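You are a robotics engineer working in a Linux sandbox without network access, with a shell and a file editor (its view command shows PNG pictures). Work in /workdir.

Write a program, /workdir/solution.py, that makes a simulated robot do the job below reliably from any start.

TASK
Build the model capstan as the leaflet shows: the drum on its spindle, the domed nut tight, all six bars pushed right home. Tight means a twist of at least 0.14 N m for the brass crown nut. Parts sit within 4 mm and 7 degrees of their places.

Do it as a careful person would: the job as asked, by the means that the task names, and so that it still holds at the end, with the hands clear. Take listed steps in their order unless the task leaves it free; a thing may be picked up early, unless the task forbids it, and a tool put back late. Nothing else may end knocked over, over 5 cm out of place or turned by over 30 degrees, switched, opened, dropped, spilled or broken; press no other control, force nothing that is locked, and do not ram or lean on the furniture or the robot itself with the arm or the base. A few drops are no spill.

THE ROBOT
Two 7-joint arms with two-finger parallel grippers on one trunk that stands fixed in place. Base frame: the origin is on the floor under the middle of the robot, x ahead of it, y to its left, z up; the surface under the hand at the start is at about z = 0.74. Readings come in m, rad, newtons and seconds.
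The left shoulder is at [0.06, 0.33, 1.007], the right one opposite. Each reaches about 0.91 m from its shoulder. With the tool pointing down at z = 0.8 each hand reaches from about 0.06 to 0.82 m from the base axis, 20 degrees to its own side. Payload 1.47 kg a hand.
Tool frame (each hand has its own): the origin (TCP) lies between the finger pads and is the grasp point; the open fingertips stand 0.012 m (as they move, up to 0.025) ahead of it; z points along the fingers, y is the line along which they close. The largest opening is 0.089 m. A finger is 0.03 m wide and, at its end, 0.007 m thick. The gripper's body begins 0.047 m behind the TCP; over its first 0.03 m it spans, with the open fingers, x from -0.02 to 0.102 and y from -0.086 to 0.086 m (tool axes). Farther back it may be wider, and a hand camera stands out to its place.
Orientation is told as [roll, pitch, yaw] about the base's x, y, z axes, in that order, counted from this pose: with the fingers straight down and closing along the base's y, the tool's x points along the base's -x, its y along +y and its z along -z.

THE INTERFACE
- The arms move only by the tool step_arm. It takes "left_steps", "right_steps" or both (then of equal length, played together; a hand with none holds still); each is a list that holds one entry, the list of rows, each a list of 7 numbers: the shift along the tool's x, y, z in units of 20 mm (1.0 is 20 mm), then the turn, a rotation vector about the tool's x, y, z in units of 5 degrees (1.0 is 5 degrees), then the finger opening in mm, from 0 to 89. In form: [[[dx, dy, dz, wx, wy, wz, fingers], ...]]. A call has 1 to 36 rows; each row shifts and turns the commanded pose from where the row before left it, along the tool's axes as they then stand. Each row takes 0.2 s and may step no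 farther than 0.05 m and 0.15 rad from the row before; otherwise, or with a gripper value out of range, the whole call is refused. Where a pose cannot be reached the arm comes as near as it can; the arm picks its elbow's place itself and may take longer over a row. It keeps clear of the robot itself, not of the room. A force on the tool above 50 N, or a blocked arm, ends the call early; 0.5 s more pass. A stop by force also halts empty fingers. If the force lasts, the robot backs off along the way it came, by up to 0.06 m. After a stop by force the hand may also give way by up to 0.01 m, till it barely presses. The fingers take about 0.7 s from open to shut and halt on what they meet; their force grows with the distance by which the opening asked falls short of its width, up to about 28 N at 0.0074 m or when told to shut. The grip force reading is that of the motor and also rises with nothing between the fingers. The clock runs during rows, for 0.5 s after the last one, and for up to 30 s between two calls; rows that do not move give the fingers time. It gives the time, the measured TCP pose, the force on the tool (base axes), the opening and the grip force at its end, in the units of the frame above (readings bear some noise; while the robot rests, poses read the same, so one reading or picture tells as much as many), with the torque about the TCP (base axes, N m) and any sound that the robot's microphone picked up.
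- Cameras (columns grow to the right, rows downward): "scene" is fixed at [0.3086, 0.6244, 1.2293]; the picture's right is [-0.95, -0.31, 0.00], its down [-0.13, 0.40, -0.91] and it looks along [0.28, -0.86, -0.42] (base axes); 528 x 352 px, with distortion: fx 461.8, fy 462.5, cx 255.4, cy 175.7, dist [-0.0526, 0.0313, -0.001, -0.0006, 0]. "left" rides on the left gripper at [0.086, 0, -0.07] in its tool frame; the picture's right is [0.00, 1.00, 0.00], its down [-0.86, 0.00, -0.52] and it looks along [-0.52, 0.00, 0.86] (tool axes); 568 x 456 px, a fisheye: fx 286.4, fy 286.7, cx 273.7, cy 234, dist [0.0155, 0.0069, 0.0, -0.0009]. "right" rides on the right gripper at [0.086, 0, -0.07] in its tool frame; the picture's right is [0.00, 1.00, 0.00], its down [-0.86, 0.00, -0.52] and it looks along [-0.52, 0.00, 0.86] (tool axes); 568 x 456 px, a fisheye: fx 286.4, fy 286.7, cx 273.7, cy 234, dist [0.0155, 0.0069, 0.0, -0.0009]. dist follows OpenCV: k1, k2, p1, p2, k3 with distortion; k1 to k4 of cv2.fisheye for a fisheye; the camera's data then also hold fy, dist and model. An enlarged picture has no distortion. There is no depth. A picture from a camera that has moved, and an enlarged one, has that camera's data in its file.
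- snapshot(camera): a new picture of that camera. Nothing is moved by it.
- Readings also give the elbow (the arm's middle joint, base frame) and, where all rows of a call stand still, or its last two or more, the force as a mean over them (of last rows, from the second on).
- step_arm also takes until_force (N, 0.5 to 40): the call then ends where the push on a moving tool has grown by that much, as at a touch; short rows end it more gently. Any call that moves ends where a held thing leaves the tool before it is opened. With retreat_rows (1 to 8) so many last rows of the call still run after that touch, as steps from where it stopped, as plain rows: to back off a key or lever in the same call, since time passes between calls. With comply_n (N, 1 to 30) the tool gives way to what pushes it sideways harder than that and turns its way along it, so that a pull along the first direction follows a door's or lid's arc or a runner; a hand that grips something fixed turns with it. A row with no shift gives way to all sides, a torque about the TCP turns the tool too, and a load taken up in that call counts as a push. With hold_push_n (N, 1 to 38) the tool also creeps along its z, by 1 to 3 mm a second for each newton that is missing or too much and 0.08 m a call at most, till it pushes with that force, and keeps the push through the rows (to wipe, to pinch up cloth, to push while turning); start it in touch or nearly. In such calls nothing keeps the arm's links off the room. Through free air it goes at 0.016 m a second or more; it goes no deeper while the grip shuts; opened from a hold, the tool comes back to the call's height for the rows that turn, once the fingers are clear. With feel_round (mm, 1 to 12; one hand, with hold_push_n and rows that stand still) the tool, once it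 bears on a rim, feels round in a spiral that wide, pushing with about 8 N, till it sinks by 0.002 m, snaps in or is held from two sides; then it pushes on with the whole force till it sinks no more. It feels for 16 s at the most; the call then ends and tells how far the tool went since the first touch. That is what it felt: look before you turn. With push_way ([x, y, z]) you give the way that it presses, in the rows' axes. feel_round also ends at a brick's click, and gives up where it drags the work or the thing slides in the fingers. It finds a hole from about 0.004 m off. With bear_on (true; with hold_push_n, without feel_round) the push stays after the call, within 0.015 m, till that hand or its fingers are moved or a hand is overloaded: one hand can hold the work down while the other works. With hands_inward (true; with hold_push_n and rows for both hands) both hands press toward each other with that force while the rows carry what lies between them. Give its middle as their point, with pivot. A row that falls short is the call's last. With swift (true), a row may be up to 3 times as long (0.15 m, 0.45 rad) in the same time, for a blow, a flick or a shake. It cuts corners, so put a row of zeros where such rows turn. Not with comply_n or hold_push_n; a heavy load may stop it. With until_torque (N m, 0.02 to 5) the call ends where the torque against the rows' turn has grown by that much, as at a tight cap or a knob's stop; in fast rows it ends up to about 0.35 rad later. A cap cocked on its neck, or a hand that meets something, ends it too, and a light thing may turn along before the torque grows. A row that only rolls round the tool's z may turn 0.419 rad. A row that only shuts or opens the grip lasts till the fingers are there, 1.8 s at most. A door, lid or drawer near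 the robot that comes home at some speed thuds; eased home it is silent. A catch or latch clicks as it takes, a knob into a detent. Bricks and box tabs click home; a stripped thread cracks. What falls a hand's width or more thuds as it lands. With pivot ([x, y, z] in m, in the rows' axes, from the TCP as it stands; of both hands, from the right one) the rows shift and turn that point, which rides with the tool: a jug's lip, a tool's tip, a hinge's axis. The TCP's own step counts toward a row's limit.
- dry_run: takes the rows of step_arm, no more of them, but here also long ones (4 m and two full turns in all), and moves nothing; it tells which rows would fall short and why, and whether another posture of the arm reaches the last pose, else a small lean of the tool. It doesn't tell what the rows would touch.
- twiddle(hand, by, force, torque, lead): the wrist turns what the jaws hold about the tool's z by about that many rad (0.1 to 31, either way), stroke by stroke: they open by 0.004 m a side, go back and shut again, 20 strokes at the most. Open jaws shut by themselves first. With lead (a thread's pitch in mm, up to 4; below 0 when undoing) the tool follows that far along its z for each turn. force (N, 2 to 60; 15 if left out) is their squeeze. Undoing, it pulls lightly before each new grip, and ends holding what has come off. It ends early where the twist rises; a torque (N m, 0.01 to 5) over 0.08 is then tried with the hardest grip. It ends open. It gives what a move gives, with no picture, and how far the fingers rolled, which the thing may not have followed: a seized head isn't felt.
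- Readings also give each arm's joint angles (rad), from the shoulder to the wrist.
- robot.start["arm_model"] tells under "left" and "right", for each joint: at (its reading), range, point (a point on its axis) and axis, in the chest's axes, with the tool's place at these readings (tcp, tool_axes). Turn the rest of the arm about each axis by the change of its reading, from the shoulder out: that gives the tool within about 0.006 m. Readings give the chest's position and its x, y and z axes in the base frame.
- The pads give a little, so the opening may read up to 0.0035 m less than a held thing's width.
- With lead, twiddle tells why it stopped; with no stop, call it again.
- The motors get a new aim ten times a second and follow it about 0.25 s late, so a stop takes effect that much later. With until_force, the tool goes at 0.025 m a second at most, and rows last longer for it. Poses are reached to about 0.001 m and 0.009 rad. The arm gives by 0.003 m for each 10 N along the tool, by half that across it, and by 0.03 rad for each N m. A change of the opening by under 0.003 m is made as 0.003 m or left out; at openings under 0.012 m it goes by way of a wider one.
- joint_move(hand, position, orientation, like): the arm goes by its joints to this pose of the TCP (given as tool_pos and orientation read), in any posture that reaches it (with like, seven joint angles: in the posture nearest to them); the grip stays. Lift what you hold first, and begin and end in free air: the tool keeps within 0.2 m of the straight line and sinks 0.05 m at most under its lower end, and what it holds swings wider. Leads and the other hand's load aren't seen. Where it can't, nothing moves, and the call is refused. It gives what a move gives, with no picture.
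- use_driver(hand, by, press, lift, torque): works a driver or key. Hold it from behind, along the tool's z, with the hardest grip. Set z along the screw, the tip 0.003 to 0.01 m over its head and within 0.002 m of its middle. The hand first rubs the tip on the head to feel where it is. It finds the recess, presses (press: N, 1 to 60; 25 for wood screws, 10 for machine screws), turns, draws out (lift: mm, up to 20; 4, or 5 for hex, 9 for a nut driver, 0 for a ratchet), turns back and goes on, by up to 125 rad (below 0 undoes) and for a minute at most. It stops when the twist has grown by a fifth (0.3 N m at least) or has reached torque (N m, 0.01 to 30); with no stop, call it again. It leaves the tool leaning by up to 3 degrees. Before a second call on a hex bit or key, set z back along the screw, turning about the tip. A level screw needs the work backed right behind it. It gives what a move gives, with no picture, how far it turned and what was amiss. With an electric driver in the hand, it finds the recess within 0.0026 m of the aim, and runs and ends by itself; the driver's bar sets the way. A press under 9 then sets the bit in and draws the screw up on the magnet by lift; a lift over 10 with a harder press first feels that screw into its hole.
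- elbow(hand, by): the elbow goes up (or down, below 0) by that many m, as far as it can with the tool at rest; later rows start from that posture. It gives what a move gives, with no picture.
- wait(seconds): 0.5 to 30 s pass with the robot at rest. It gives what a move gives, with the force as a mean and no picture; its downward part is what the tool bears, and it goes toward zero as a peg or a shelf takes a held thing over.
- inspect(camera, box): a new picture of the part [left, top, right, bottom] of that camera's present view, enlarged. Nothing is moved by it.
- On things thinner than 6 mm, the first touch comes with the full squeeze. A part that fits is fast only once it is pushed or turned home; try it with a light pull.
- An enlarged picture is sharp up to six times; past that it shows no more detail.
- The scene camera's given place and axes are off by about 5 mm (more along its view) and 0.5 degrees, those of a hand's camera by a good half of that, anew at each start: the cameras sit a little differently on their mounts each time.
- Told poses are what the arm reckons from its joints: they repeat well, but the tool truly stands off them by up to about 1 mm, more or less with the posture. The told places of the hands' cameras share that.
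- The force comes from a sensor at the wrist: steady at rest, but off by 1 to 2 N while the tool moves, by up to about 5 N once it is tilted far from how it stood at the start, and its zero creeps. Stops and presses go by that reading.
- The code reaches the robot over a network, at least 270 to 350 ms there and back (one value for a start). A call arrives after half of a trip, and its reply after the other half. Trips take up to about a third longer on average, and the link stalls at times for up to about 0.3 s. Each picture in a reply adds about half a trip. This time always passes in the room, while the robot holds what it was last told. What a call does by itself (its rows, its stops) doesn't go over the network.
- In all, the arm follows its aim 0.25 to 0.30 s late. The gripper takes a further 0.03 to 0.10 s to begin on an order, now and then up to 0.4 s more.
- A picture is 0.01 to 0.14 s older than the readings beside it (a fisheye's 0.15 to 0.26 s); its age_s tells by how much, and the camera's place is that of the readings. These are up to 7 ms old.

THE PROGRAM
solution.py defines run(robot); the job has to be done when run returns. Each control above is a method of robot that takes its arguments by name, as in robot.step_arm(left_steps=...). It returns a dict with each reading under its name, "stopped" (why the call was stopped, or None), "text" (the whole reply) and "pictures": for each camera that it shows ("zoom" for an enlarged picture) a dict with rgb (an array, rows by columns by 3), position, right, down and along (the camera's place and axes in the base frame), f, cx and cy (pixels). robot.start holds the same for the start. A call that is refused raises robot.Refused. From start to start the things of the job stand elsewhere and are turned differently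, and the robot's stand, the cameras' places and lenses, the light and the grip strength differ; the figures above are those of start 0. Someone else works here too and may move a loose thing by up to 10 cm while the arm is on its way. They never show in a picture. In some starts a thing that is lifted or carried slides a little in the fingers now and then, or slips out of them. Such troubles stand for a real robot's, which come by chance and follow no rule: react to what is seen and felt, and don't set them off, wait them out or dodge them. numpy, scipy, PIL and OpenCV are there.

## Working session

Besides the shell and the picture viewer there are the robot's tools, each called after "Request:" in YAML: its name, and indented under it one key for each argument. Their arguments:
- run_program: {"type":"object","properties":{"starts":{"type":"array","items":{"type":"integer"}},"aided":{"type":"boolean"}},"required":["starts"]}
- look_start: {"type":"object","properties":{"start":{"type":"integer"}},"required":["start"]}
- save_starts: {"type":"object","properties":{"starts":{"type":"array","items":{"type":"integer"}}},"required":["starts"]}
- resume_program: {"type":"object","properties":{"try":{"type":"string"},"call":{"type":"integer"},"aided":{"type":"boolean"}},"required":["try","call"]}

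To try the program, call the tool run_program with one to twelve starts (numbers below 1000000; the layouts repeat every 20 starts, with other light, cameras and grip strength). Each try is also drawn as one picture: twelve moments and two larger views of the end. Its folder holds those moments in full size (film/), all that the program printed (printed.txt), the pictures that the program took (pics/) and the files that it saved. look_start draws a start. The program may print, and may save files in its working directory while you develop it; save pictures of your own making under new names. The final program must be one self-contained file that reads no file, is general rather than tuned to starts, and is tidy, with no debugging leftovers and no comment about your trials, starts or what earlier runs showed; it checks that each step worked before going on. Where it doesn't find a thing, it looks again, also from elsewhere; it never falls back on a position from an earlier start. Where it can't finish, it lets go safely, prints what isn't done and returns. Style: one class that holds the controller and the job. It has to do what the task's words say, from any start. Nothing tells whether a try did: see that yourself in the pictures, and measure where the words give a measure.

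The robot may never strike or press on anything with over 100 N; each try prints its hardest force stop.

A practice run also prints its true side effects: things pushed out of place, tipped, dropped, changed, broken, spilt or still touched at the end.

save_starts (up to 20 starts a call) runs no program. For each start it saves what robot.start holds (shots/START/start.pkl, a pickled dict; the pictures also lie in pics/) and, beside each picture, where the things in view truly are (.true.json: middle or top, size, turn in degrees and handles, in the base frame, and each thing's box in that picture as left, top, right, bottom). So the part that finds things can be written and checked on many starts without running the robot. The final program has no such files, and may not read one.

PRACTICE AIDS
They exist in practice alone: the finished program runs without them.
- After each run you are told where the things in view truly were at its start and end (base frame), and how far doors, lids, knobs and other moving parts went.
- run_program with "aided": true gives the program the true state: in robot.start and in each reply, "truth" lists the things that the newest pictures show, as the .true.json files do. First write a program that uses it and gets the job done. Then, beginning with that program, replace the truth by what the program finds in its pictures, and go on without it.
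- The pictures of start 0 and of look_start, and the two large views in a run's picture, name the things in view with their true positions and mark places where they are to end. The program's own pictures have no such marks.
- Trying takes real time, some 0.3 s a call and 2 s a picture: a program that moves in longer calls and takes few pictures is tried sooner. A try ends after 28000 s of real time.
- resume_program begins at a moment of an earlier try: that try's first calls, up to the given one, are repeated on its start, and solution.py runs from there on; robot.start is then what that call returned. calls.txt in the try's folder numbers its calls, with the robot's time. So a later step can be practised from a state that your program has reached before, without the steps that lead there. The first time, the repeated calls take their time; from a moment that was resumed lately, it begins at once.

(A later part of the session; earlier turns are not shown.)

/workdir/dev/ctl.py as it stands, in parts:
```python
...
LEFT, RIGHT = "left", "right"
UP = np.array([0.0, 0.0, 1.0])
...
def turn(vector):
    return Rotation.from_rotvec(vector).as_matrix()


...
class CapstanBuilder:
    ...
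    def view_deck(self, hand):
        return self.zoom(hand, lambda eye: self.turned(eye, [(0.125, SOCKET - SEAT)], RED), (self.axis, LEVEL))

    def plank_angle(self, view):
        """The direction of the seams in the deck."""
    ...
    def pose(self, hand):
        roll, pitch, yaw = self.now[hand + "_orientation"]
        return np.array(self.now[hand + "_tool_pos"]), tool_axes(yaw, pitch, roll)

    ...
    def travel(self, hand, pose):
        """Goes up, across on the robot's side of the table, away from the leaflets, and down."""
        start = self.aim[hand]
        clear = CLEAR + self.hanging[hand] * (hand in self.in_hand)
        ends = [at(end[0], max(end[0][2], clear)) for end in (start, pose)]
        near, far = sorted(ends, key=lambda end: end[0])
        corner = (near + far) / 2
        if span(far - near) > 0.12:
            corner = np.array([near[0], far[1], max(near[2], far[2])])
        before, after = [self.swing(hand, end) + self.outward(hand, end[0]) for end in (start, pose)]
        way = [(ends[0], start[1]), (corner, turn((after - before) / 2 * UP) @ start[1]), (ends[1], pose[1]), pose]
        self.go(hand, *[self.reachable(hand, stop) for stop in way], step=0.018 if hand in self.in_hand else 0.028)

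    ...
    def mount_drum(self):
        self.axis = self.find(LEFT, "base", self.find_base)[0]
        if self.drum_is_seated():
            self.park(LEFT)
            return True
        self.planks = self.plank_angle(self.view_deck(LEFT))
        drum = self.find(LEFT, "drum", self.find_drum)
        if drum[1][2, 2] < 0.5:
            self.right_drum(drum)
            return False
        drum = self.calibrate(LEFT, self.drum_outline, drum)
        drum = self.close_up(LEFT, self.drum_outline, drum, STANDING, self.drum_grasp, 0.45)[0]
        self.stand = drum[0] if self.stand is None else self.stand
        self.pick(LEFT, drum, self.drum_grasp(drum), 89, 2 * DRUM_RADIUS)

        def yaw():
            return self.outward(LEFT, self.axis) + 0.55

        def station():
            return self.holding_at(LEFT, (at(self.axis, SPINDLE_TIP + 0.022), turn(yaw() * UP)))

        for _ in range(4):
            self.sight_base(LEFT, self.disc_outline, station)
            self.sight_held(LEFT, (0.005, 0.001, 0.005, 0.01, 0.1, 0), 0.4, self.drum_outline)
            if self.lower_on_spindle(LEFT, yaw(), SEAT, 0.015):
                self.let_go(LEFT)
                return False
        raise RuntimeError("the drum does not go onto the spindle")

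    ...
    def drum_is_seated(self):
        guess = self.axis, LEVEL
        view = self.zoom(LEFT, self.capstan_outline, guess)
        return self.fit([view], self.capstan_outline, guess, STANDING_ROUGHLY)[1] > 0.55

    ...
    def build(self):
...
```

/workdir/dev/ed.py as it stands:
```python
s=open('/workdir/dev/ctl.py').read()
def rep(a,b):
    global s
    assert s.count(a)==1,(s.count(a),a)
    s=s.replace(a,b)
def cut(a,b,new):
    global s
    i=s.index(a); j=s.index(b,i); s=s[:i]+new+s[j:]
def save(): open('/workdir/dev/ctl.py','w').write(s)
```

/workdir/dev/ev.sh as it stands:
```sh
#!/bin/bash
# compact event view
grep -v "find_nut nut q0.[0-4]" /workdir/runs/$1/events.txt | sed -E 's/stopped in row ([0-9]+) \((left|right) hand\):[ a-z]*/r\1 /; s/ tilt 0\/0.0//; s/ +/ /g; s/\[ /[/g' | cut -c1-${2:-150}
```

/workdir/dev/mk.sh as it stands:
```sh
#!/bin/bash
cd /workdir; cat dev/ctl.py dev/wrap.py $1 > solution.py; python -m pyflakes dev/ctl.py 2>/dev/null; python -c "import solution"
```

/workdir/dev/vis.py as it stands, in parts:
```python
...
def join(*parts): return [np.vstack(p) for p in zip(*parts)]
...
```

Request:
run_program:
  starts: [8,9,10,11,12,13,14,15]
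  aided: true

```text
start 8: the program ran to its end; ended at 247 s after 141 calls; force stops 0; side effects: none; picture: runs/046_start8/film.png
truly, at the start (base frame, m): planked capstan base middle [0.601, -0.019, 0.798], turned -78.0 degrees; capstan drum middle [0.618, 0.153, 0.778], turned -61.0 degrees; capstan bar middle [0.5, -0.245, 0.757], turned -83.0 degrees; capstan bar middle [0.542, -0.242, 0.757], turned -88.0 degrees; capstan bar middle [0.584, -0.238, 0.757], turned -84.0 degrees; capstan bar middle [0.626, -0.235, 0.757], turned -82.0 degrees; capstan bar middle [0.668, -0.232, 0.757], turned -87.0 degrees; capstan bar middle [0.71, -0.228, 0.757], turned -85.0 degrees; brass crown nut middle [0.423, -0.132, 0.748], turned -28.0 degrees; safety goggles middle [0.15, -0.65, 0.987], turned -180.0 degrees; orange funnel middle [0.508, 0.31, 0.761], turned -90.0 degrees; bar rest middle [0.605, -0.237, 0.746], turned -85.0 degrees; brass thumb nut middle [0.573, 0.31, 0.748], turned 90.0 degrees; towing winch middle [0.441, 0.385, 0.753], turned -96.0 degrees
truly, at the end (base frame, m): planked capstan base middle [0.601, -0.019, 0.798], turned -78.0 degrees; capstan drum middle [0.601, -0.019, 0.807], turned -43.0 degrees; capstan bar middle [0.5, -0.245, 0.757], turned -83.0 degrees; capstan bar middle [0.542, -0.242, 0.757], turned -88.0 degrees; capstan bar middle [0.584, -0.238, 0.757], turned -84.0 degrees; capstan bar middle [0.626, -0.235, 0.757], turned -82.0 degrees; capstan bar middle [0.668, -0.232, 0.757], turned -87.0 degrees; capstan bar middle [0.71, -0.228, 0.757], turned -85.0 degrees; brass crown nut middle [0.423, -0.132, 0.748], turned -28.0 degrees; towing winch middle [0.441, 0.385, 0.753], turned -96.0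 degrees; bar rest middle [0.605, -0.237, 0.746], turned -85.0 degrees; orange funnel middle [0.508, 0.31, 0.761], turned -90.0 degrees; ballast bar middle [0.553, 0.385, 0.748], turned -87.0 degrees; brass thumb nut middle [0.573, 0.31, 0.748], turned 90.0 degrees; green tugboat deck middle [0.411, 0.612, 0.754], turned -90.0 degrees; blue rudder servo middle [0.608, 0.385, 0.754], turned -80.0 degrees
DROP capstan drum from [0.6   0.138 0.88 ] (0.155 off axis) -> ([0.679, 0.106, 0.768], 'tilt', 88, 'moved 0.085 axis 0.146')
drum on the spindle: dropped on purpose
drum on the spindle: the left hand did not get where it was sent
drum on the spindle: the left hand did not get where it was sent
DROP capstan drum from [ 0.603 -0.019  0.88 ] (0.000 off axis) -> ([0.603, 0.044, 0.803], 'tilt', 0, 'moved 0.063 axis 0.063')
drum on the spindle: dropped on purpose
dev limit

start 9: the program ran to its end; ended at 222 s after 119 calls; force stops 0; side effects: none; picture: runs/046_start9/film.png
truly, at the start (base frame, m): planked capstan base middle [0.709, -0.016, 0.798], turned -12.0 degrees; capstan drum middle [0.723, 0.191, 0.778], turned -93.0 degrees; capstan bar middle [0.548, -0.258, 0.757], turned -81.0 degrees; capstan bar middle [0.589, -0.253, 0.757], turned -86.0 degrees; capstan bar middle [0.631, -0.248, 0.757], turned -82.0 degrees; capstan bar middle [0.673, -0.243, 0.757], turned -80.0 degrees; capstan bar middle [0.714, -0.238, 0.757], turned -85.0 degrees; capstan bar middle [0.756, -0.233, 0.757], turned -83.0 degrees; brass crown nut middle [0.564, -0.054, 0.748], turned 58.0 degrees; safety goggles middle [0.25, -0.65, 0.987], turned -180.0 degrees; bar rest middle [0.652, -0.246, 0.746], turned -83.0 degrees
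truly, at the end (base frame, m): planked capstan base middle [0.709, -0.016, 0.798], turned -12.0 degrees; capstan drum middle [0.709, -0.016, 0.807], turned -141.0 degrees; capstan bar middle [0.548, -0.258, 0.757], turned -81.0 degrees; capstan bar middle [0.589, -0.253, 0.757], turned -86.0 degrees; capstan bar middle [0.631, -0.248, 0.757], turned -82.0 degrees; capstan bar middle [0.673, -0.243, 0.757], turned -80.0 degrees; capstan bar middle [0.714, -0.238, 0.757], turned -85.0 degrees; capstan bar middle [0.756, -0.233, 0.757], turned -83.0 degrees; brass crown nut middle [0.564, -0.054, 0.748], turned 58.0 degrees; bar rest middle [0.652, -0.246, 0.746], turned -83.0 degrees; towing winch middle [0.541, 0.385, 0.753], turned -96.0 degrees; orange funnel middle [0.608, 0.31, 0.761], turned -90.0 degrees; ballast bar middle [0.603, 0.385, 0.748], turned -93.0 degrees; green tugboat deck middle [0.511, 0.612, 0.754], turned -90.0 degrees; ballast bar middle [0.653, 0.385, 0.748], turned -87.0 degrees; brass thumb nut middle [0.673, 0.31, 0.748], turned 90.0 degrees
DROP capstan drum from [0.71  0.059 0.879] (0.076 off axis) -> ([0.71, 0.169, 0.778], 'tilt', 0, 'moved 0.110 axis 0.186')
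drum on the spindle: dropped on purpose
DROP capstan drum from [0.71  0.064 0.88 ] (0.078 off axis) -> ([0.775, 0.203, 0.768], 'tilt', 88, 'moved 0.154 axis 0.228')
drum on the spindle: dropped on purpose
dev limit

start 10: the program ran to its end; ended at 212 s after 117 calls; force stops 0; side effects: none; picture: runs/046_start10/film.png
truly, at the start (base frame, m): planked capstan base middle [0.451, 0.015, 0.798], turned -176.0 degrees; capstan drum middle [0.535, 0.161, 0.778], turned -113.0 degrees; capstan bar middle [0.335, -0.212, 0.757], turned -99.0 degrees; capstan bar middle [0.376, -0.22, 0.757], turned -104.0 degrees; capstan bar middle [0.417, -0.228, 0.757], turned -100.0 degrees; capstan bar middle [0.458, -0.236, 0.757], turned -98.0 degrees; capstan bar middle [0.5, -0.245, 0.757], turned -103.0 degrees; capstan bar middle [0.541, -0.253, 0.757], turned -101.0 degrees; brass crown nut middle [0.301, -0.11, 0.748], turned -40.0 degrees; bar rest middle [0.438, -0.232, 0.746], turned -101.0 degrees; orange funnel middle [0.458, 0.31, 0.761], turned -90.0 degrees; capstan leaflet middle [0.754, 0.035, 0.873], turned -88.0 degrees
truly, at the end (base frame, m): planked capstan base middle [0.45, 0.015, 0.798], turned -176.0 degrees; capstan drum middle [0.451, 0.015, 0.807], turned 28.0 degrees; capstan bar middle [0.335, -0.212, 0.757], turned -99.0 degrees; capstan bar middle [0.376, -0.22, 0.757], turned -104.0 degrees; capstan bar middle [0.417, -0.228, 0.757], turned -100.0 degrees; capstan bar middle [0.458, -0.236, 0.757], turned -98.0 degrees; capstan bar middle [0.5, -0.245, 0.757], turned -103.0 degrees; capstan bar middle [0.541, -0.253, 0.757], turned -101.0 degrees; brass crown nut middle [0.301, -0.11, 0.748], turned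 -40.0 degrees; towing winch middle [0.391, 0.385, 0.753], turned -96.0 degrees; orange funnel middle [0.458, 0.31, 0.761], turned -90.0 degrees; ballast bar middle [0.453, 0.385, 0.748], turned -93.0 degrees; bar rest middle [0.438, -0.232, 0.746], turned -101.0 degrees; ballast bar middle [0.503, 0.385, 0.748], turned -87.0 degrees; brass thumb nut middle [0.523, 0.31, 0.748], turned 90.0 degrees; blue rudder servo middle [0.558, 0.385, 0.754], turned -80.0 degrees
DROP capstan drum from [0.45  0.014 0.879] (0.001 off axis) -> ([0.453, 0.077, 0.803], 'tilt', 0, 'moved 0.063 axis 0.062')
drum on the spindle: dropped on purpose
DROP capstan drum from [0.45  0.039 0.88 ] (0.023 off axis) -> ([0.37, 0.181, 0.768], 'tilt', 88, 'moved 0.163 axis 0.183')
drum on the spindle: dropped on purpose
dev limit

start 11: the program ran to its end; ended at 214 s after 118 calls; force stops 0; side effects: none; picture: runs/046_start11/film.png
truly, at the start (base frame, m): planked capstan base middle [0.546, -0.113, 0.798], turned 63.0 degrees; capstan drum middle [0.556, 0.06, 0.778], turned -122.0 degrees; capstan bar middle [0.423, -0.304, 0.757], turned -98.0 degrees; capstan bar middle [0.464, -0.312, 0.757], turned -103.0 degrees; capstan bar middle [0.505, -0.319, 0.757], turned -99.0 degrees; capstan bar middle [0.547, -0.327, 0.757], turned -97.0 degrees; capstan bar middle [0.588, -0.334, 0.757], turned -102.0 degrees; capstan bar middle [0.629, -0.342, 0.757], turned -100.0 degrees; brass crown nut middle [0.372, -0.211, 0.748], turned 89.0 degrees; safety goggles middle [0.15, -0.75, 0.987], turned 180.0 degrees; bar rest middle [0.526, -0.323, 0.746], turned -100.0 degrees; orange funnel middle [0.508, 0.21, 0.761], turned -90.0 degrees
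truly, at the end (base frame, m): planked capstan base middle [0.546, -0.113, 0.798], turned 63.0 degrees; capstan drum middle [0.546, -0.113, 0.807], turned 124.0 degrees; capstan bar middle [0.423, -0.304, 0.757], turned -98.0 degrees; capstan bar middle [0.464, -0.312, 0.757], turned -103.0 degrees; capstan bar middle [0.505, -0.319, 0.757], turned -99.0 degrees; capstan bar middle [0.547, -0.327, 0.757], turned -97.0 degrees; capstan bar middle [0.588, -0.334, 0.757], turned -102.0 degrees; capstan bar middle [0.629, -0.342, 0.757], turned -100.0 degrees; brass crown nut middle [0.372, -0.211, 0.748], turned 89.0 degrees; bar rest middle [0.526, -0.323, 0.746], turned -100.0 degrees; towing winch middle [0.441, 0.285, 0.753], turned -96.0 degrees; green tugboat deck middle [0.411, 0.512, 0.754], turned -90.0 degrees; orange funnel middle [0.508, 0.21, 0.761], turned -90.0 degrees; ballast bar middle [0.553, 0.285, 0.748], turned -87.0 degrees; open tugboat hull middle [0.568, 0.511, 0.788], turned -90.0 degrees; blue rudder servo middle [0.608, 0.285, 0.754], turned -80.0 degrees
DROP capstan drum from [ 0.545 -0.097  0.88 ] (0.016 off axis) -> ([0.57, 0.052, 0.768], 'tilt', 88, 'moved 0.151 axis 0.166')
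drum on the spindle: dropped on purpose
DROP capstan drum from [ 0.547 -0.081  0.88 ] (0.033 off axis) -> ([0.553, 0.026, 0.778], 'tilt', 0, 'moved 0.107 axis 0.140')
drum on the spindle: dropped on purpose
dev limit

start 12: the program ran to its end; ended at 239 s after 125 calls; force stops 0; side effects: none; picture: runs/046_start12/film.png
truly, at the start (base frame, m): planked capstan base middle [0.596, -0.141, 0.798], turned -3.0 degrees; capstan drum middle [0.657, 0.027, 0.778], turned -128.0 degrees; capstan bar middle [0.451, -0.316, 0.757], turned -107.0 degrees; capstan bar middle [0.49, -0.33, 0.757], turned -112.0 degrees; capstan bar middle [0.53, -0.344, 0.757], turned -108.0 degrees; capstan bar middle [0.57, -0.358, 0.757], turned -106.0 degrees; capstan bar middle [0.609, -0.372, 0.757], turned -111.0 degrees; capstan bar middle [0.649, -0.386, 0.757], turned -109.0 degrees; brass crown nut middle [0.436, -0.085, 0.748], turned -43.0 degrees; orange funnel middle [0.558, 0.21, 0.761], turned -90.0 degrees; brass thumb nut middle [0.623, 0.21, 0.748], turned 90.0 degrees; bar rest middle [0.55, -0.351, 0.746], turned -109.0 degrees; safety goggles middle [0.2, -0.75, 0.987], turned 180.0 degrees; brass thumb nut middle [0.685, 0.21, 0.748], turned 90.0 degrees; towing winch middle [0.491, 0.285, 0.753], turned -96.0 degrees; ballast bar middle [0.553, 0.285, 0.748], turned -93.0 degrees
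truly, at the end (base frame, m): planked capstan base middle [0.596, -0.141, 0.798], turned -3.0 degrees; capstan drum middle [0.596, -0.141, 0.807], turned 88.0 degrees; capstan bar middle [0.451, -0.316, 0.757], turned -107.0 degrees; capstan bar middle [0.49, -0.33, 0.757], turned -112.0 degrees; capstan bar middle [0.53, -0.344, 0.757], turned -108.0 degrees; capstan bar middle [0.57, -0.358, 0.757], turned -106.0 degrees; capstan bar middle [0.609, -0.372, 0.757], turned -111.0 degrees; capstan bar middle [0.649, -0.386, 0.757], turned -109.0 degrees; brass crown nut middle [0.436, -0.085, 0.748], turned -43.0 degrees; bar rest middle [0.55, -0.351, 0.746], turned -109.0 degrees; towing winch middle [0.491, 0.285, 0.753], turned -96.0 degrees; green tugboat deck middle [0.461, 0.512, 0.754], turned -90.0 degrees; ballast bar middle [0.553, 0.285, 0.748], turned -93.0 degrees; orange funnel middle [0.558, 0.21, 0.761], turned -90.0 degrees; ballast bar middle [0.603, 0.285, 0.748], turned -87.0 degrees; open tugboat hull middle [0.618, 0.511, 0.788], turned -90.0 degrees
DROP capstan drum from [ 0.597 -0.124  0.88 ] (0.016 off axis) -> ([0.604, -0.019, 0.778], 'tilt', 0, 'moved 0.105 axis 0.121')
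drum on the spindle: dropped on purpose
DROP capstan drum from [ 0.596 -0.136  0.88 ] (0.006 off axis) -> ([0.597, 0.014, 0.768], 'tilt', 88, 'moved 0.150 axis 0.155')
drum on the spindle: dropped on purpose
dev limit

start 13: the program ran to its end; ended at 321 s after 173 calls; force stops 0; side effects: none; picture: runs/046_start13/film.png
truly, at the start (base frame, m): planked capstan base middle [0.704, -0.005, 0.798], turned -164.0 degrees; capstan drum middle [0.643, 0.183, 0.778], turned -135.0 degrees; capstan bar middle [0.575, -0.191, 0.757], turned -94.0 degrees; capstan bar middle [0.617, -0.195, 0.757], turned -99.0 degrees; capstan bar middle [0.659, -0.199, 0.757], turned -95.0 degrees; capstan bar middle [0.701, -0.204, 0.757], turned -93.0 degrees; capstan bar middle [0.743, -0.208, 0.757], turned -98.0 degrees; capstan bar middle [0.784, -0.212, 0.757], turned -96.0 degrees; brass crown nut middle [0.493, -0.099, 0.748], turned -130.0 degrees; orange funnel middle [0.608, 0.31, 0.761], turned -90.0 degrees; safety goggles middle [0.25, -0.65, 0.987], turned -180.0 degrees; towing winch middle [0.541, 0.385, 0.753], turned -96.0 degrees; brass thumb nut middle [0.673, 0.31, 0.748], turned 90.0 degrees; ballast bar middle [0.603, 0.385, 0.748], turned -93.0 degrees; ballast bar middle [0.653, 0.385, 0.748], turned -87.0 degrees; bar rest middle [0.68, -0.202, 0.746], turned -96.0 degrees
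truly, at the end (base frame, m): planked capstan base middle [0.703, -0.005, 0.798], turned -164.0 degrees; capstan drum middle [0.703, -0.005, 0.807], turned -72.0 degrees; capstan bar middle [0.575, -0.191, 0.757], turned -94.0 degrees; capstan bar middle [0.617, -0.195, 0.757], turned -99.0 degrees; capstan bar middle [0.659, -0.199, 0.757], turned -95.0 degrees; capstan bar middle [0.701, -0.204, 0.757], turned -93.0 degrees; capstan bar middle [0.743, -0.208, 0.757], turned -98.0 degrees; capstan bar middle [0.784, -0.212, 0.757], turned -96.0 degrees; brass crown nut middle [0.493, -0.099, 0.748], turned -130.0 degrees; bar rest middle [0.68, -0.202, 0.746], turned -96.0 degrees; towing winch middle [0.541, 0.385, 0.753], turned -96.0 degrees; orange funnel middle [0.608, 0.31, 0.761], turned -90.0 degrees; ballast bar middle [0.653, 0.385, 0.748], turned -87.0 degrees; brass thumb nut middle [0.673, 0.31, 0.748], turned 90.0 degrees; safety goggles middle [0.25, -0.65, 0.987], turned -180.0 degrees; blue rudder servo middle [0.708, 0.385, 0.754], turned -80.0 degrees
DROP capstan drum from [0.643 0.174 0.881] (0.187 off axis) -> ([0.599, 0.189, 0.768], 'tilt', 88, 'moved 0.046 axis 0.219')
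drum on the spindle: dropped on purpose
DROP capstan drum from [0.644 0.185 0.877] (0.198 off axis) -> ([0.653, 0.19, 0.778], 'tilt', 0, 'moved 0.011 axis 0.200')
drum on the spindle: dropped on purpose
drum on the spindle: the part slipped out of the fingers
drum on the spindle: the part slipped out of the fingers
dev limit

start 14: the program ran to its end; ended at 239 s after 153 calls; force stops 0; side effects: cs drum on the floor; picture: runs/046_start14/film.png
truly, at the start (base frame, m): planked capstan base middle [0.538, -0.111, 0.798], turned -91.0 degrees; capstan drum middle [0.574, 0.03, 0.778], turned 90.0 degrees; capstan bar middle [0.395, -0.297, 0.757], turned -97.0 degrees; capstan bar middle [0.437, -0.304, 0.757], turned -102.0 degrees; capstan bar middle [0.478, -0.311, 0.757], turned -98.0 degrees; capstan bar middle [0.52, -0.318, 0.757], turned -96.0 degrees; capstan bar middle [0.561, -0.325, 0.757], turned -101.0 degrees; capstan bar middle [0.603, -0.331, 0.757], turned -99.0 degrees; brass crown nut middle [0.389, -0.093, 0.748], turned -134.0 degrees; bar rest middle [0.499, -0.314, 0.746], turned -99.0 degrees; capstan leaflet middle [0.745, 0.064, 0.873], turned -90.0 degrees; orange funnel middle [0.458, 0.26, 0.761], turned -90.0 degrees; brass thumb nut middle [0.523, 0.26, 0.748], turned 90.0 degrees; brass thumb nut middle [0.585, 0.26, 0.748], turned 90.0 degrees; ballast bar middle [0.453, 0.335, 0.748], turned -93.0 degrees; ballast bar middle [0.503, 0.335, 0.748], turned -87.0 degrees
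truly, at the end (base frame, m): planked capstan base middle [0.538, -0.111, 0.798], turned -91.0 degrees; capstan bar middle [0.395, -0.297, 0.757], turned -97.0 degrees; capstan bar middle [0.437, -0.304, 0.757], turned -102.0 degrees; capstan bar middle [0.478, -0.311, 0.757], turned -98.0 degrees; capstan bar middle [0.52, -0.318, 0.757], turned -96.0 degrees; capstan bar middle [0.561, -0.325, 0.757], turned -101.0 degrees; capstan bar middle [0.603, -0.331, 0.757], turned -99.0 degrees; brass crown nut middle [0.389, -0.093, 0.748], turned -134.0 degrees; bar rest middle [0.499, -0.314, 0.746], turned -99.0 degrees; capstan leaflet middle [0.746, 0.064, 0.873], turned -90.0 degrees; orange funnel middle [0.458, 0.26, 0.761], turned -90.0 degrees; brass thumb nut middle [0.523, 0.26, 0.748], turned 90.0 degrees; brass thumb nut middle [0.585, 0.26, 0.748], turned 90.0 degrees
DROP capstan drum from [0.566 0.031 0.881] (0.145 off axis) -> ([0.242, 0.382, 0.028], 'tilt', 88, 'moved 0.477 axis 0.574')
drum on the spindle: dropped on purpose
drum on the spindle: the drum is not in sight
drum on the spindle: the drum is not in sight
drum on the spindle: the drum is not in sight
drum on the spindle: the drum is not in sight
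drum on the spindle: the drum is not in sight
drum on the spindle: the drum is not in sight
dev limit

start 15: the program ran to its end; ended at 302 s after 157 calls; force stops 0; side effects: none; picture: runs/046_start15/film.png
truly, at the start (base frame, m): planked capstan base middle [0.535, -0.033, 0.798], turned 124.0 degrees; capstan drum middle [0.485, 0.159, 0.778], turned -85.0 degrees; capstan bar middle [0.451, -0.276, 0.757], turned -76.0 degrees; capstan bar middle [0.492, -0.267, 0.757], turned -81.0 degrees; capstan bar middle [0.533, -0.258, 0.757], turned -77.0 degrees; capstan bar middle [0.574, -0.249, 0.757], turned -75.0 degrees; capstan bar middle [0.615, -0.24, 0.757], turned -80.0 degrees; capstan bar middle [0.656, -0.232, 0.757], turned -78.0 degrees; brass crown nut middle [0.349, -0.048, 0.748], turned -160.0 degrees; bar rest middle [0.554, -0.254, 0.746], turned -78.0 degrees; safety goggles middle [0.15, -0.65, 0.987], turned -180.0 degrees; orange funnel middle [0.508, 0.31, 0.761], turned -90.0 degrees
truly, at the end (base frame, m): planked capstan base middle [0.534, -0.033, 0.798], turned 124.0 degrees; capstan drum middle [0.534, -0.033, 0.807], turned -142.0 degrees; capstan bar middle [0.451, -0.276, 0.757], turned -76.0 degrees; capstan bar middle [0.492, -0.267, 0.757], turned -81.0 degrees; capstan bar middle [0.533, -0.258, 0.757], turned -77.0 degrees; capstan bar middle [0.574, -0.249, 0.757], turned -75.0 degrees; capstan bar middle [0.615, -0.24, 0.757], turned -80.0 degrees; capstan bar middle [0.656, -0.232, 0.757], turned -78.0 degrees; brass crown nut middle [0.349, -0.048, 0.748], turned -160.0 degrees; bar rest middle [0.554, -0.254, 0.746], turned -78.0 degrees; towing winch middle [0.441, 0.385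, 0.753], turned -96.0 degrees; orange funnel middle [0.508, 0.31, 0.761], turned -90.0 degrees; ballast bar middle [0.553, 0.385, 0.748], turned -87.0 degrees; brass thumb nut middle [0.573, 0.31, 0.748], turned 90.0 degrees; green tugboat deck middle [0.411, 0.612, 0.754], turned -90.0 degrees; blue rudder servo middle [0.608, 0.385, 0.754], turned -80.0 degrees
DROP capstan drum from [ 0.486 -0.03   0.881] (0.052 off axis) -> ([0.5, 0.195, 0.768], 'tilt', 88, 'moved 0.225 axis 0.232')
drum on the spindle: dropped on purpose
DROP capstan drum from [ 0.485 -0.03   0.88 ] (0.050 off axis) -> ([0.469, 0.118, 0.768], 'tilt', 88, 'moved 0.149 axis 0.165')
drum on the spindle: dropped on purpose
dev limit
```

```bash
cd /workdir/dev; for r in 046_start8 046_start13; do echo == $r; ./ev.sh $r 330 | grep "PROBLEM\|straddle\|UNW\|> " | grep -v "dropped on"; done; grep -h "lower_on_spindle the\|^ *[0-9.]* held" ../runs/046_*/events.txt | cut -c1-130
```

```text
== 046_start8
 28.1 straddle [0.618 0.154 0.806] swing 0.55 room 24.9
 41.6 > go heard: thud [0.55, -0.32, 1.0] [-0.1, -0.1, 0.0]
 47.2 DROP capstan drum from [0.6 0.138 0.88 ] (0.155 off axis) -> ([0.679, 0.106, 0.768], 'tilt', 88, 'moved 0.085 axis 0.146')
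 61.9 > follow left hand out of reach, approached as far as the arm can: row 28 (row 28: the arm is stretched; short by 0.003 [0.6325, 0.1262, 0.9211] [0.0, -0.5, -0.3]
 61.9 PROBLEM the left hand did not get where it was sent ['mount_drum', 'right_drum', 'close_up', 'travel', 'travel', 'go', 'follow', 'follow'] [0.6325, 0.1262, 0.9211] [-0.019, -0.48, 2.145] [0.531, 1.14, -0.328, 0.426, -0.009, 1.972, -0.672] 
 68.2 > follow left hand out of reach, approached as far as the arm can: row 3 (row 3: the arm is stretched; short by 0.001 m [0.6312, 0.1263, 0.92] [0.6, -0.4, -0.7]
 68.2 PROBLEM the left hand did not get where it was sent ['mount_drum', 'right_drum', 'close_up', 'travel', 'travel', 'go', 'follow', 'follow'] [0.6312, 0.1263, 0.92] [-0.019, -0.48, 2.162] [0.511, 1.185, -0.321, 0.339, -0.003, 2.016, -0.654] 
 78.0 straddle [0.679 0.107 0.779] swing 4.39 room 23.7
 111.1 > follow r9 [0.6197, 0.1723, 0.7784] [-0.2, 0.1, -0.1]
 135.2 straddle [0.591 0.176 0.776] swing 3.42 room 30.4
 164.8 > follow r9 [0.6157, 0.1704, 0.807] [1.7, -1.3, -0.4]
 175.9 straddle [0.621 0.173 0.806] swing 0.55 room 36.4
 191.2 > go heard: thud [0.55, -0.3201, 1.0] [-0.1, 0.1, 0.0]
 196.8 DROP capstan drum from [0.603 -0.019 0.88 ] (0.000 off axis) -> ([0.603, 0.044, 0.803], 'tilt', 0, 'moved 0.063 axis 0.063')
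 206.1 straddle [0.604 0.045 0.831] swing 1.15 room 0.6
 234.8 > follow r30 [0.6014, -0.0183, 0.8489] [1.5, -0.8, -1.9]
== 046_start13
 27.6 straddle [0.643 0.184 0.806] swing 0.55 room 50.7
 41.2 > go heard: thud / r10 ; the commanded pose is now the measured one [0.6432, 0.1743, 0.9466] [-0.5, -0.2, 0.4]
 46.5 DROP capstan drum from [0.643 0.174 0.881] (0.187 off axis) -> ([0.599, 0.189, 0.768], 'tilt', 88, 'moved 0.046 axis 0.219')
 62.2 straddle [0.571 0.195 0.776] swing 3.22 room 60.4
 89.6 > follow r9 [0.6386, 0.1831, 0.8072] [-0.2, 0.0, -0.1]
 104.3 UNWOUND left [1.4, 0.85, -1.292, 1.798, -2.552, -0.382, 0.367]
 111.8 straddle [0.643 0.185 0.806] swing 0.55 room 51.0
 124.8 > go r8 ; the commanded pose is now the measured one [0.6441, 0.1849, 0.9436] [0.1, 0.0, -0.1]
 130.1 DROP capstan drum from [0.644 0.185 0.877] (0.198 off axis) -> ([0.653, 0.19, 0.778], 'tilt', 0, 'moved 0.011 axis 0.200')
 138.9 straddle [0.653 0.191 0.806] swing 0.55 room 51.3
 152.1 > follow r9 ; the commanded pose is now the measured one [0.653, 0.1879, 0.9457] [-0.2, -0.2, -0.1]
 152.1 PROBLEM the part slipped out of the fingers ['mount_drum', 'sight_base', 'travel', 'travel', 'go', 'follow', 'follow'] [0.653, 0.1879, 0.9457] [0.002, -0.501, 0.316] [0.297, 0.244, -0.002, 1.948, -0.517, 0.593, -2.149] 
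 176.5 straddle [0.577 0.155 0.779] swing 4.07 room 33.5
 195.6 > follow r9 [0.6419, 0.1842, 0.7787] [0.4, -0.1, 0.1]
 207.1 straddle [0.635 0.185 0.775] swing 3.40 room 40.3
 224.2 > follow r6 ; the commanded pose is now the measured one [0.6349, 0.1843, 0.8769] [0.0, 0.1, 0.6]
 224.2 PROBLEM the part slipped out of the fingers ['mount_drum', 'right_drum', 'put_back', 'travel', 'travel', 'go', 'follow', 'follow'] [0.6349, 0.1843, 0.8769] [-0.021, 0.689, 3.141] [0.59, 0.314, -0.436, 2.169, -1.107, 0.031, 1.323] 
 236.3 straddle [0.628 0.195 0.775] swing 3.41 room 48.2
 266.7 > follow r9 [0.6379, 0.1828, 0.8082] [0.0, 0.2, 0.5]
 278.3 straddle [0.642 0.186 0.806] swing 0.55 room 33.6
 304.7 > follow r27 [0.7023, -0.0043, 0.8566] [0.8, -0.1, -1.5]
 307.8 > follow r11 [0.7028, -0.0042, 0.8343] [0.4, 0.4, 0.7]
 188.0 held [31.5  0.  57.7] slid [-0.3  0.  -0.3] [0.2 0.7 0. ]
 186.7 held [32.1  0.3 58.6] slid [-0.1  0.3 -0.3] [0.2 0.4 0. ]
 210.9 held [32.5  0.4 57.1] slid [ 0.5  0.4 -0.9] [ 0.2  0.4 -0. ]
 291.5 held [31.3 -0.4 57.2] slid [ 0.2 -0.4 -0.6] [-0.1  0.4  0. ]
 276.3 held [32.1 -0.1 57.7] slid [-0.1 -0.1  0.1] [0.3 0.5 0. ]
 222.0 held [31.9  0.3 57. ] slid [ 0.2  0.3 -1. ] [ 0.5  0.3 -0. ]
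 194.4 held [33.1 -0.3 57.5] slid [-0.3 -0.3  0.1] [-0.3  0.3  0. ]
```

```bash
cd /workdir/dev; python - <<'E'
from ed import *
rep("""        way = [(ends[0], start[1]), (corner, turn((after - before) / 2 * UP) @ start[1]), (ends[1], pose[1]), pose]""",
"""        way = [(ends[0], start[1]), (corner, start[1] @ turn((before - after) / 2 * UP)), (ends[1], pose[1]), pose]""")
rep("""        self.planks = self.plank_angle(self.view_deck(LEFT))
        drum = self""","""        drum = self""")
rep("""        if self.drum_is_seated():
""","""        if self.planks is None:
            self.planks = self.plank_angle(self.view_deck(LEFT))
        if self.drum_is_seated():
""")
save()
E
cat > stopnut.py <<'E'

class StopNut(Logged):
    def mount_bars(s): raise KeyboardInterrupt
def run(robot):
    j = StopNut(robot)
    try: j.build()
    except KeyboardInterrupt: print('dev limit')
    finally:
        pickle.dump(j.log, open('log.pkl', 'wb')); open('events.txt', 'w').write('\n'.join(j.events) + '\n')
E
cat stopnut.py > probe.py; echo "LIMIT=4" >> probe.py; ./mk.sh dev/probe.py; grep -n "138.4 s" ../runs/032_start13/calls.txt; for s in 14 17 18 19; do echo == $s; grep -m1 -B2 "PROBLEM the fingers met" ../runs/033_start$s/events.txt | cut -c1-60; grep "BARS" ../runs/033_start$s/events.txt | cut -c1-90 | sed -n 4,9p; done
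```

```text
68:68 138.4 s step_arm
== 14
 744.7 #77 close_up bar q0.93 [ 0.5189 -0.3184  0.7577] err 
 753.5 > follow stopped in row 8 (right hand): [0.5197, -0.3
 753.5 PROBLEM the fingers met something on their way in ['m
 484.2 BARS  J -0.087 planks 89 
 541.5 BARS 22:0.9/2.0 J -0.302 planks 89 derr 0.7 perr -0.9
 606.9 BARS 21:0.8/0.9 -39:0.7/0.3 J 0.337 planks 89 derr 0.0 perr -0.9
 669.1 BARS 19:0.8/-0.6 -101:0.5/-1.7 -41:0.7/0.3 J 0.175 planks 89 derr -0.2 perr -0.9
 732.2 BARS 20:1.0/-0.2 -160:0.3/-1.9 -100:0.6/-2.0 -40:0.8/-2.1 J 0.077 planks 89 derr -0
 761.8 BARS 20:0.9/0.0 -160:0.2/-1.6 -100:0.5/-1.8 -40:0.8/-1.9 J 0.113 planks 89 derr -0.
== 17
 538.0 #57 close_up bar q0.97 [ 0.5513 -0.1843  0.7459] err 
 546.4 > follow stopped in row 8 (right hand): [0.552, -0.18
 546.4 PROBLEM the fingers met something on their way in ['m
 530.9 BARS  J -0.14 planks 93 
 553.9 BARS  J -0.148 planks 93 
 576.9 BARS  J -0.159 planks 93 
== 18
 598.4 #66 close_up bar q0.90 [ 0.5675 -0.2704  0.7576] err 
 605.3 > follow stopped in row 8 (right hand): [0.5689, -0.2
 605.3 PROBLEM the fingers met something on their way in ['m
 502.0 BARS 23:0.5/2.3 -37:0.4/1.2 J 0.337 planks 132 derr 0.6 perr 0.6
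 543.6 BARS 22:0.5/1.6 -38:0.7/0.7 J 0.3 planks 132 derr -0.1 perr 0.6
 585.8 BARS 22:0.6/1.3 -38:0.4/0.1 J 0.197 planks 132 derr -0.5 perr 0.6
 614.2 BARS 22:0.5/1.1 -38:0.3/-0.1 J 0.176 planks 132 derr -0.6 perr 0.6
 644.0 BARS 22:0.3/1.0 -38:0.2/-0.1 J 0.161 planks 132 derr -0.7 perr 0.6
 674.5 BARS 21:0.5/0.8 -39:0.5/-0.3 J 0.155 planks 132 derr -0.9 perr 0.6
== 19
 750.2 #76 close_up bar q0.89 [ 0.6947 -0.2328  0.7582] err 
 758.9 > follow stopped in row 8 (right hand): [0.6954, -0.2
 758.9 PROBLEM the fingers met something on their way in ['m
 558.8 BARS 19:1.6/-0.5 -41:0.6/-0.1 J -0.463 planks 104 derr -0.4 perr 0.3
 632.0 BARS 20:0.9/0.4 -100:0.8/-1.2 -40:1.4/-0.4 J 0.051 planks 104 derr 0.0 perr 0.3
 694.5 BARS 19:1.3/-1.3 -161:1.3/-1.9 -101:1.4/-1.2 -41:0.7/-0.4 J -0.182 planks 104 derr 
 736.2 BARS 19:1.3/-1.3 -161:1.3/-2.0 -101:1.4/-1.3 -41:0.7/-0.4 J -0.302 planks 104 derr 
 766.5 BARS 19:1.3/-1.0 -161:1.3/-1.9 -101:1.4/-1.1 -41:0.5/-0.4 J -0.415 planks 104 derr 
 803.4 BARS 19:1.3/-0.6 -161:1.3/-1.4 -101:1.5/-0.5 -41:0.9/0.1 J 0.131 planks 104 derr -0
```

Request:
resume_program:
  try: "032_start9"
  call: 85
  aided: true

```text
start 9: the program ran to its end; ended at 495 s after 85 calls; force stops 0; side effects: none; picture: runs/047_start9/film.png
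truly, at the start (base frame, m): planked capstan base middle [0.709, -0.016, 0.798], turned -12.0 degrees; capstan drum middle [0.723, 0.191, 0.778], turned -93.0 degrees; capstan bar middle [0.548, -0.258, 0.757], turned -81.0 degrees; capstan bar middle [0.589, -0.253, 0.757], turned -86.0 degrees; capstan bar middle [0.631, -0.248, 0.757], turned -82.0 degrees; capstan bar middle [0.673, -0.243, 0.757], turned -80.0 degrees; capstan bar middle [0.714, -0.238, 0.757], turned -85.0 degrees; capstan bar middle [0.756, -0.233, 0.757], turned -83.0 degrees; brass crown nut middle [0.564, -0.054, 0.748], turned 58.0 degrees; safety goggles middle [0.25, -0.65, 0.987], turned -180.0 degrees; bar rest middle [0.652, -0.246, 0.746], turned -83.0 degrees
truly, at the end (base frame, m): planked capstan base middle [0.693, -0.024, 0.798], turned -13.0 degrees; capstan drum middle [0.693, -0.024, 0.807], turned -110.0 degrees; capstan bar middle [0.548, -0.258, 0.757], turned -81.0 degrees; capstan bar middle [0.589, -0.253, 0.757], turned -86.0 degrees; capstan bar middle [0.631, -0.248, 0.757], turned -82.0 degrees; capstan bar middle [0.673, -0.243, 0.757], turned -80.0 degrees; capstan bar middle [0.714, -0.238, 0.757], turned -85.0 degrees; capstan bar middle [0.756, -0.233, 0.757], turned -83.0 degrees; brass crown nut middle [0.693, -0.024, 0.854], turned 106.0 degrees; bar rest middle [0.652, -0.246, 0.746], turned -83.0 degrees; capstan leaflet middle [0.972, 0.064, 0.873], turned -90.0 degrees; towing winch middle [0.541, 0.385, 0.753], turned -96.0 degrees; orange funnel middle [0.608, 0.31, 0.761], turned -90.0 degrees; ballast bar middle [0.603, 0.385, 0.748], turned -93.0 degrees; brass thumb nut middle [0.673, 0.31, 0.748], turned 90.0 degrees; brass thumb nut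 middle [0.735, 0.31, 0.748], turned 90.0 degrees
dev limit
```

Request:
resume_program:
  try: "032_start11"
  call: 78
  aided: true

```text
start 11: the program ran to its end; ended at 435 s after 85 calls; force stops 0; side effects: none; picture: runs/048_start11/film.png
truly, at the start (base frame, m): planked capstan base middle [0.546, -0.113, 0.798], turned 63.0 degrees; capstan drum middle [0.556, 0.06, 0.778], turned -122.0 degrees; capstan bar middle [0.423, -0.304, 0.757], turned -98.0 degrees; capstan bar middle [0.464, -0.312, 0.757], turned -103.0 degrees; capstan bar middle [0.505, -0.319, 0.757], turned -99.0 degrees; capstan bar middle [0.547, -0.327, 0.757], turned -97.0 degrees; capstan bar middle [0.588, -0.334, 0.757], turned -102.0 degrees; capstan bar middle [0.629, -0.342, 0.757], turned -100.0 degrees; brass crown nut middle [0.372, -0.211, 0.748], turned 89.0 degrees; safety goggles middle [0.15, -0.75, 0.987], turned 180.0 degrees; bar rest middle [0.526, -0.323, 0.746], turned -100.0 degrees; orange funnel middle [0.508, 0.21, 0.761], turned -90.0 degrees
truly, at the end (base frame, m): planked capstan base middle [0.546, -0.113, 0.798], turned 63.0 degrees; capstan drum middle [0.546, -0.113, 0.807], turned -158.0 degrees; capstan bar middle [0.423, -0.304, 0.757], turned -98.0 degrees; capstan bar middle [0.464, -0.312, 0.757], turned -103.0 degrees; capstan bar middle [0.505, -0.319, 0.757], turned -99.0 degrees; capstan bar middle [0.547, -0.327, 0.757], turned -97.0 degrees; capstan bar middle [0.588, -0.334, 0.757], turned -102.0 degrees; capstan bar middle [0.629, -0.342, 0.757], turned -100.0 degrees; brass crown nut middle [0.546, -0.113, 0.854], turned 1.0 degrees; bar rest middle [0.526, -0.323, 0.746], turned -100.0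 degrees; towing winch middle [0.441, 0.285, 0.753], turned -96.0 degrees; capstan leaflet middle [0.842, -0.104, 0.873], turned -90.0 degrees; green tugboat deck middle [0.411, 0.512, 0.754], turned -90.0 degrees; ballast bar middle [0.503, 0.285, 0.748], turned -93.0 degrees; orange funnel middle [0.508, 0.21, 0.761], turned -90.0 degrees; ballast bar middle [0.553, 0.285, 0.748], turned -87.0 degrees
dev limit
```

```bash
cd /workdir; ls; ls dev; ls runs | tail -20; wc -l dev/ctl.py; cat dev/probe.py
```

```text
dev
pics
runs
shots
solution.py
start0
a.png
aided.py
aidedlib.py
b.png
b1.py
b2.py
b3.py
b4.py
b5.py
bundle.py
ctl.py
ctl_025.py
ctl_033.py
d1.py
d2.py
data.py
dims.py
drop.py
ed.py
ev.sh
fin.py
h1.py
h2.npy
h2.py
h3.py
h4.py
h5.py
held.pkl
ld.py
lib.py
logs.py
mk.sh
mont.py
n1.py
n2.py
n3.py
off.py
p1.py
p2.py
probe.py
s1.py
s2.py
s3.py
s4.py
s5.py
show.py
stats.py
stopdrum.py
stopnut.py
summ.py
t1.py
t2.py
t3.py
t4.py
t5.py
t6.py
t7.py
t8.py
t9.py
track.py
v1.py
vis.py
wrap.py
036_start2
037_start4
038_start5
039_start6
040_start0
041_start6
042_start5
043_start5
044_start2
045_start4
046_start10
046_start11
046_start12
046_start13
046_start14
046_start15
046_start8
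046_start9
047_start9
048_start11
1195 dev/ctl.py

class StopNut(Logged):
    def mount_bars(s): raise KeyboardInterrupt
def run(robot):
    j = StopNut(robot)
    try: j.build()
    except KeyboardInterrupt: print('dev limit')
    finally:
        pickle.dump(j.log, open('log.pkl', 'wb')); open('events.txt', 'w').write('\n'.join(j.events) + '\n')
LIMIT=4
```

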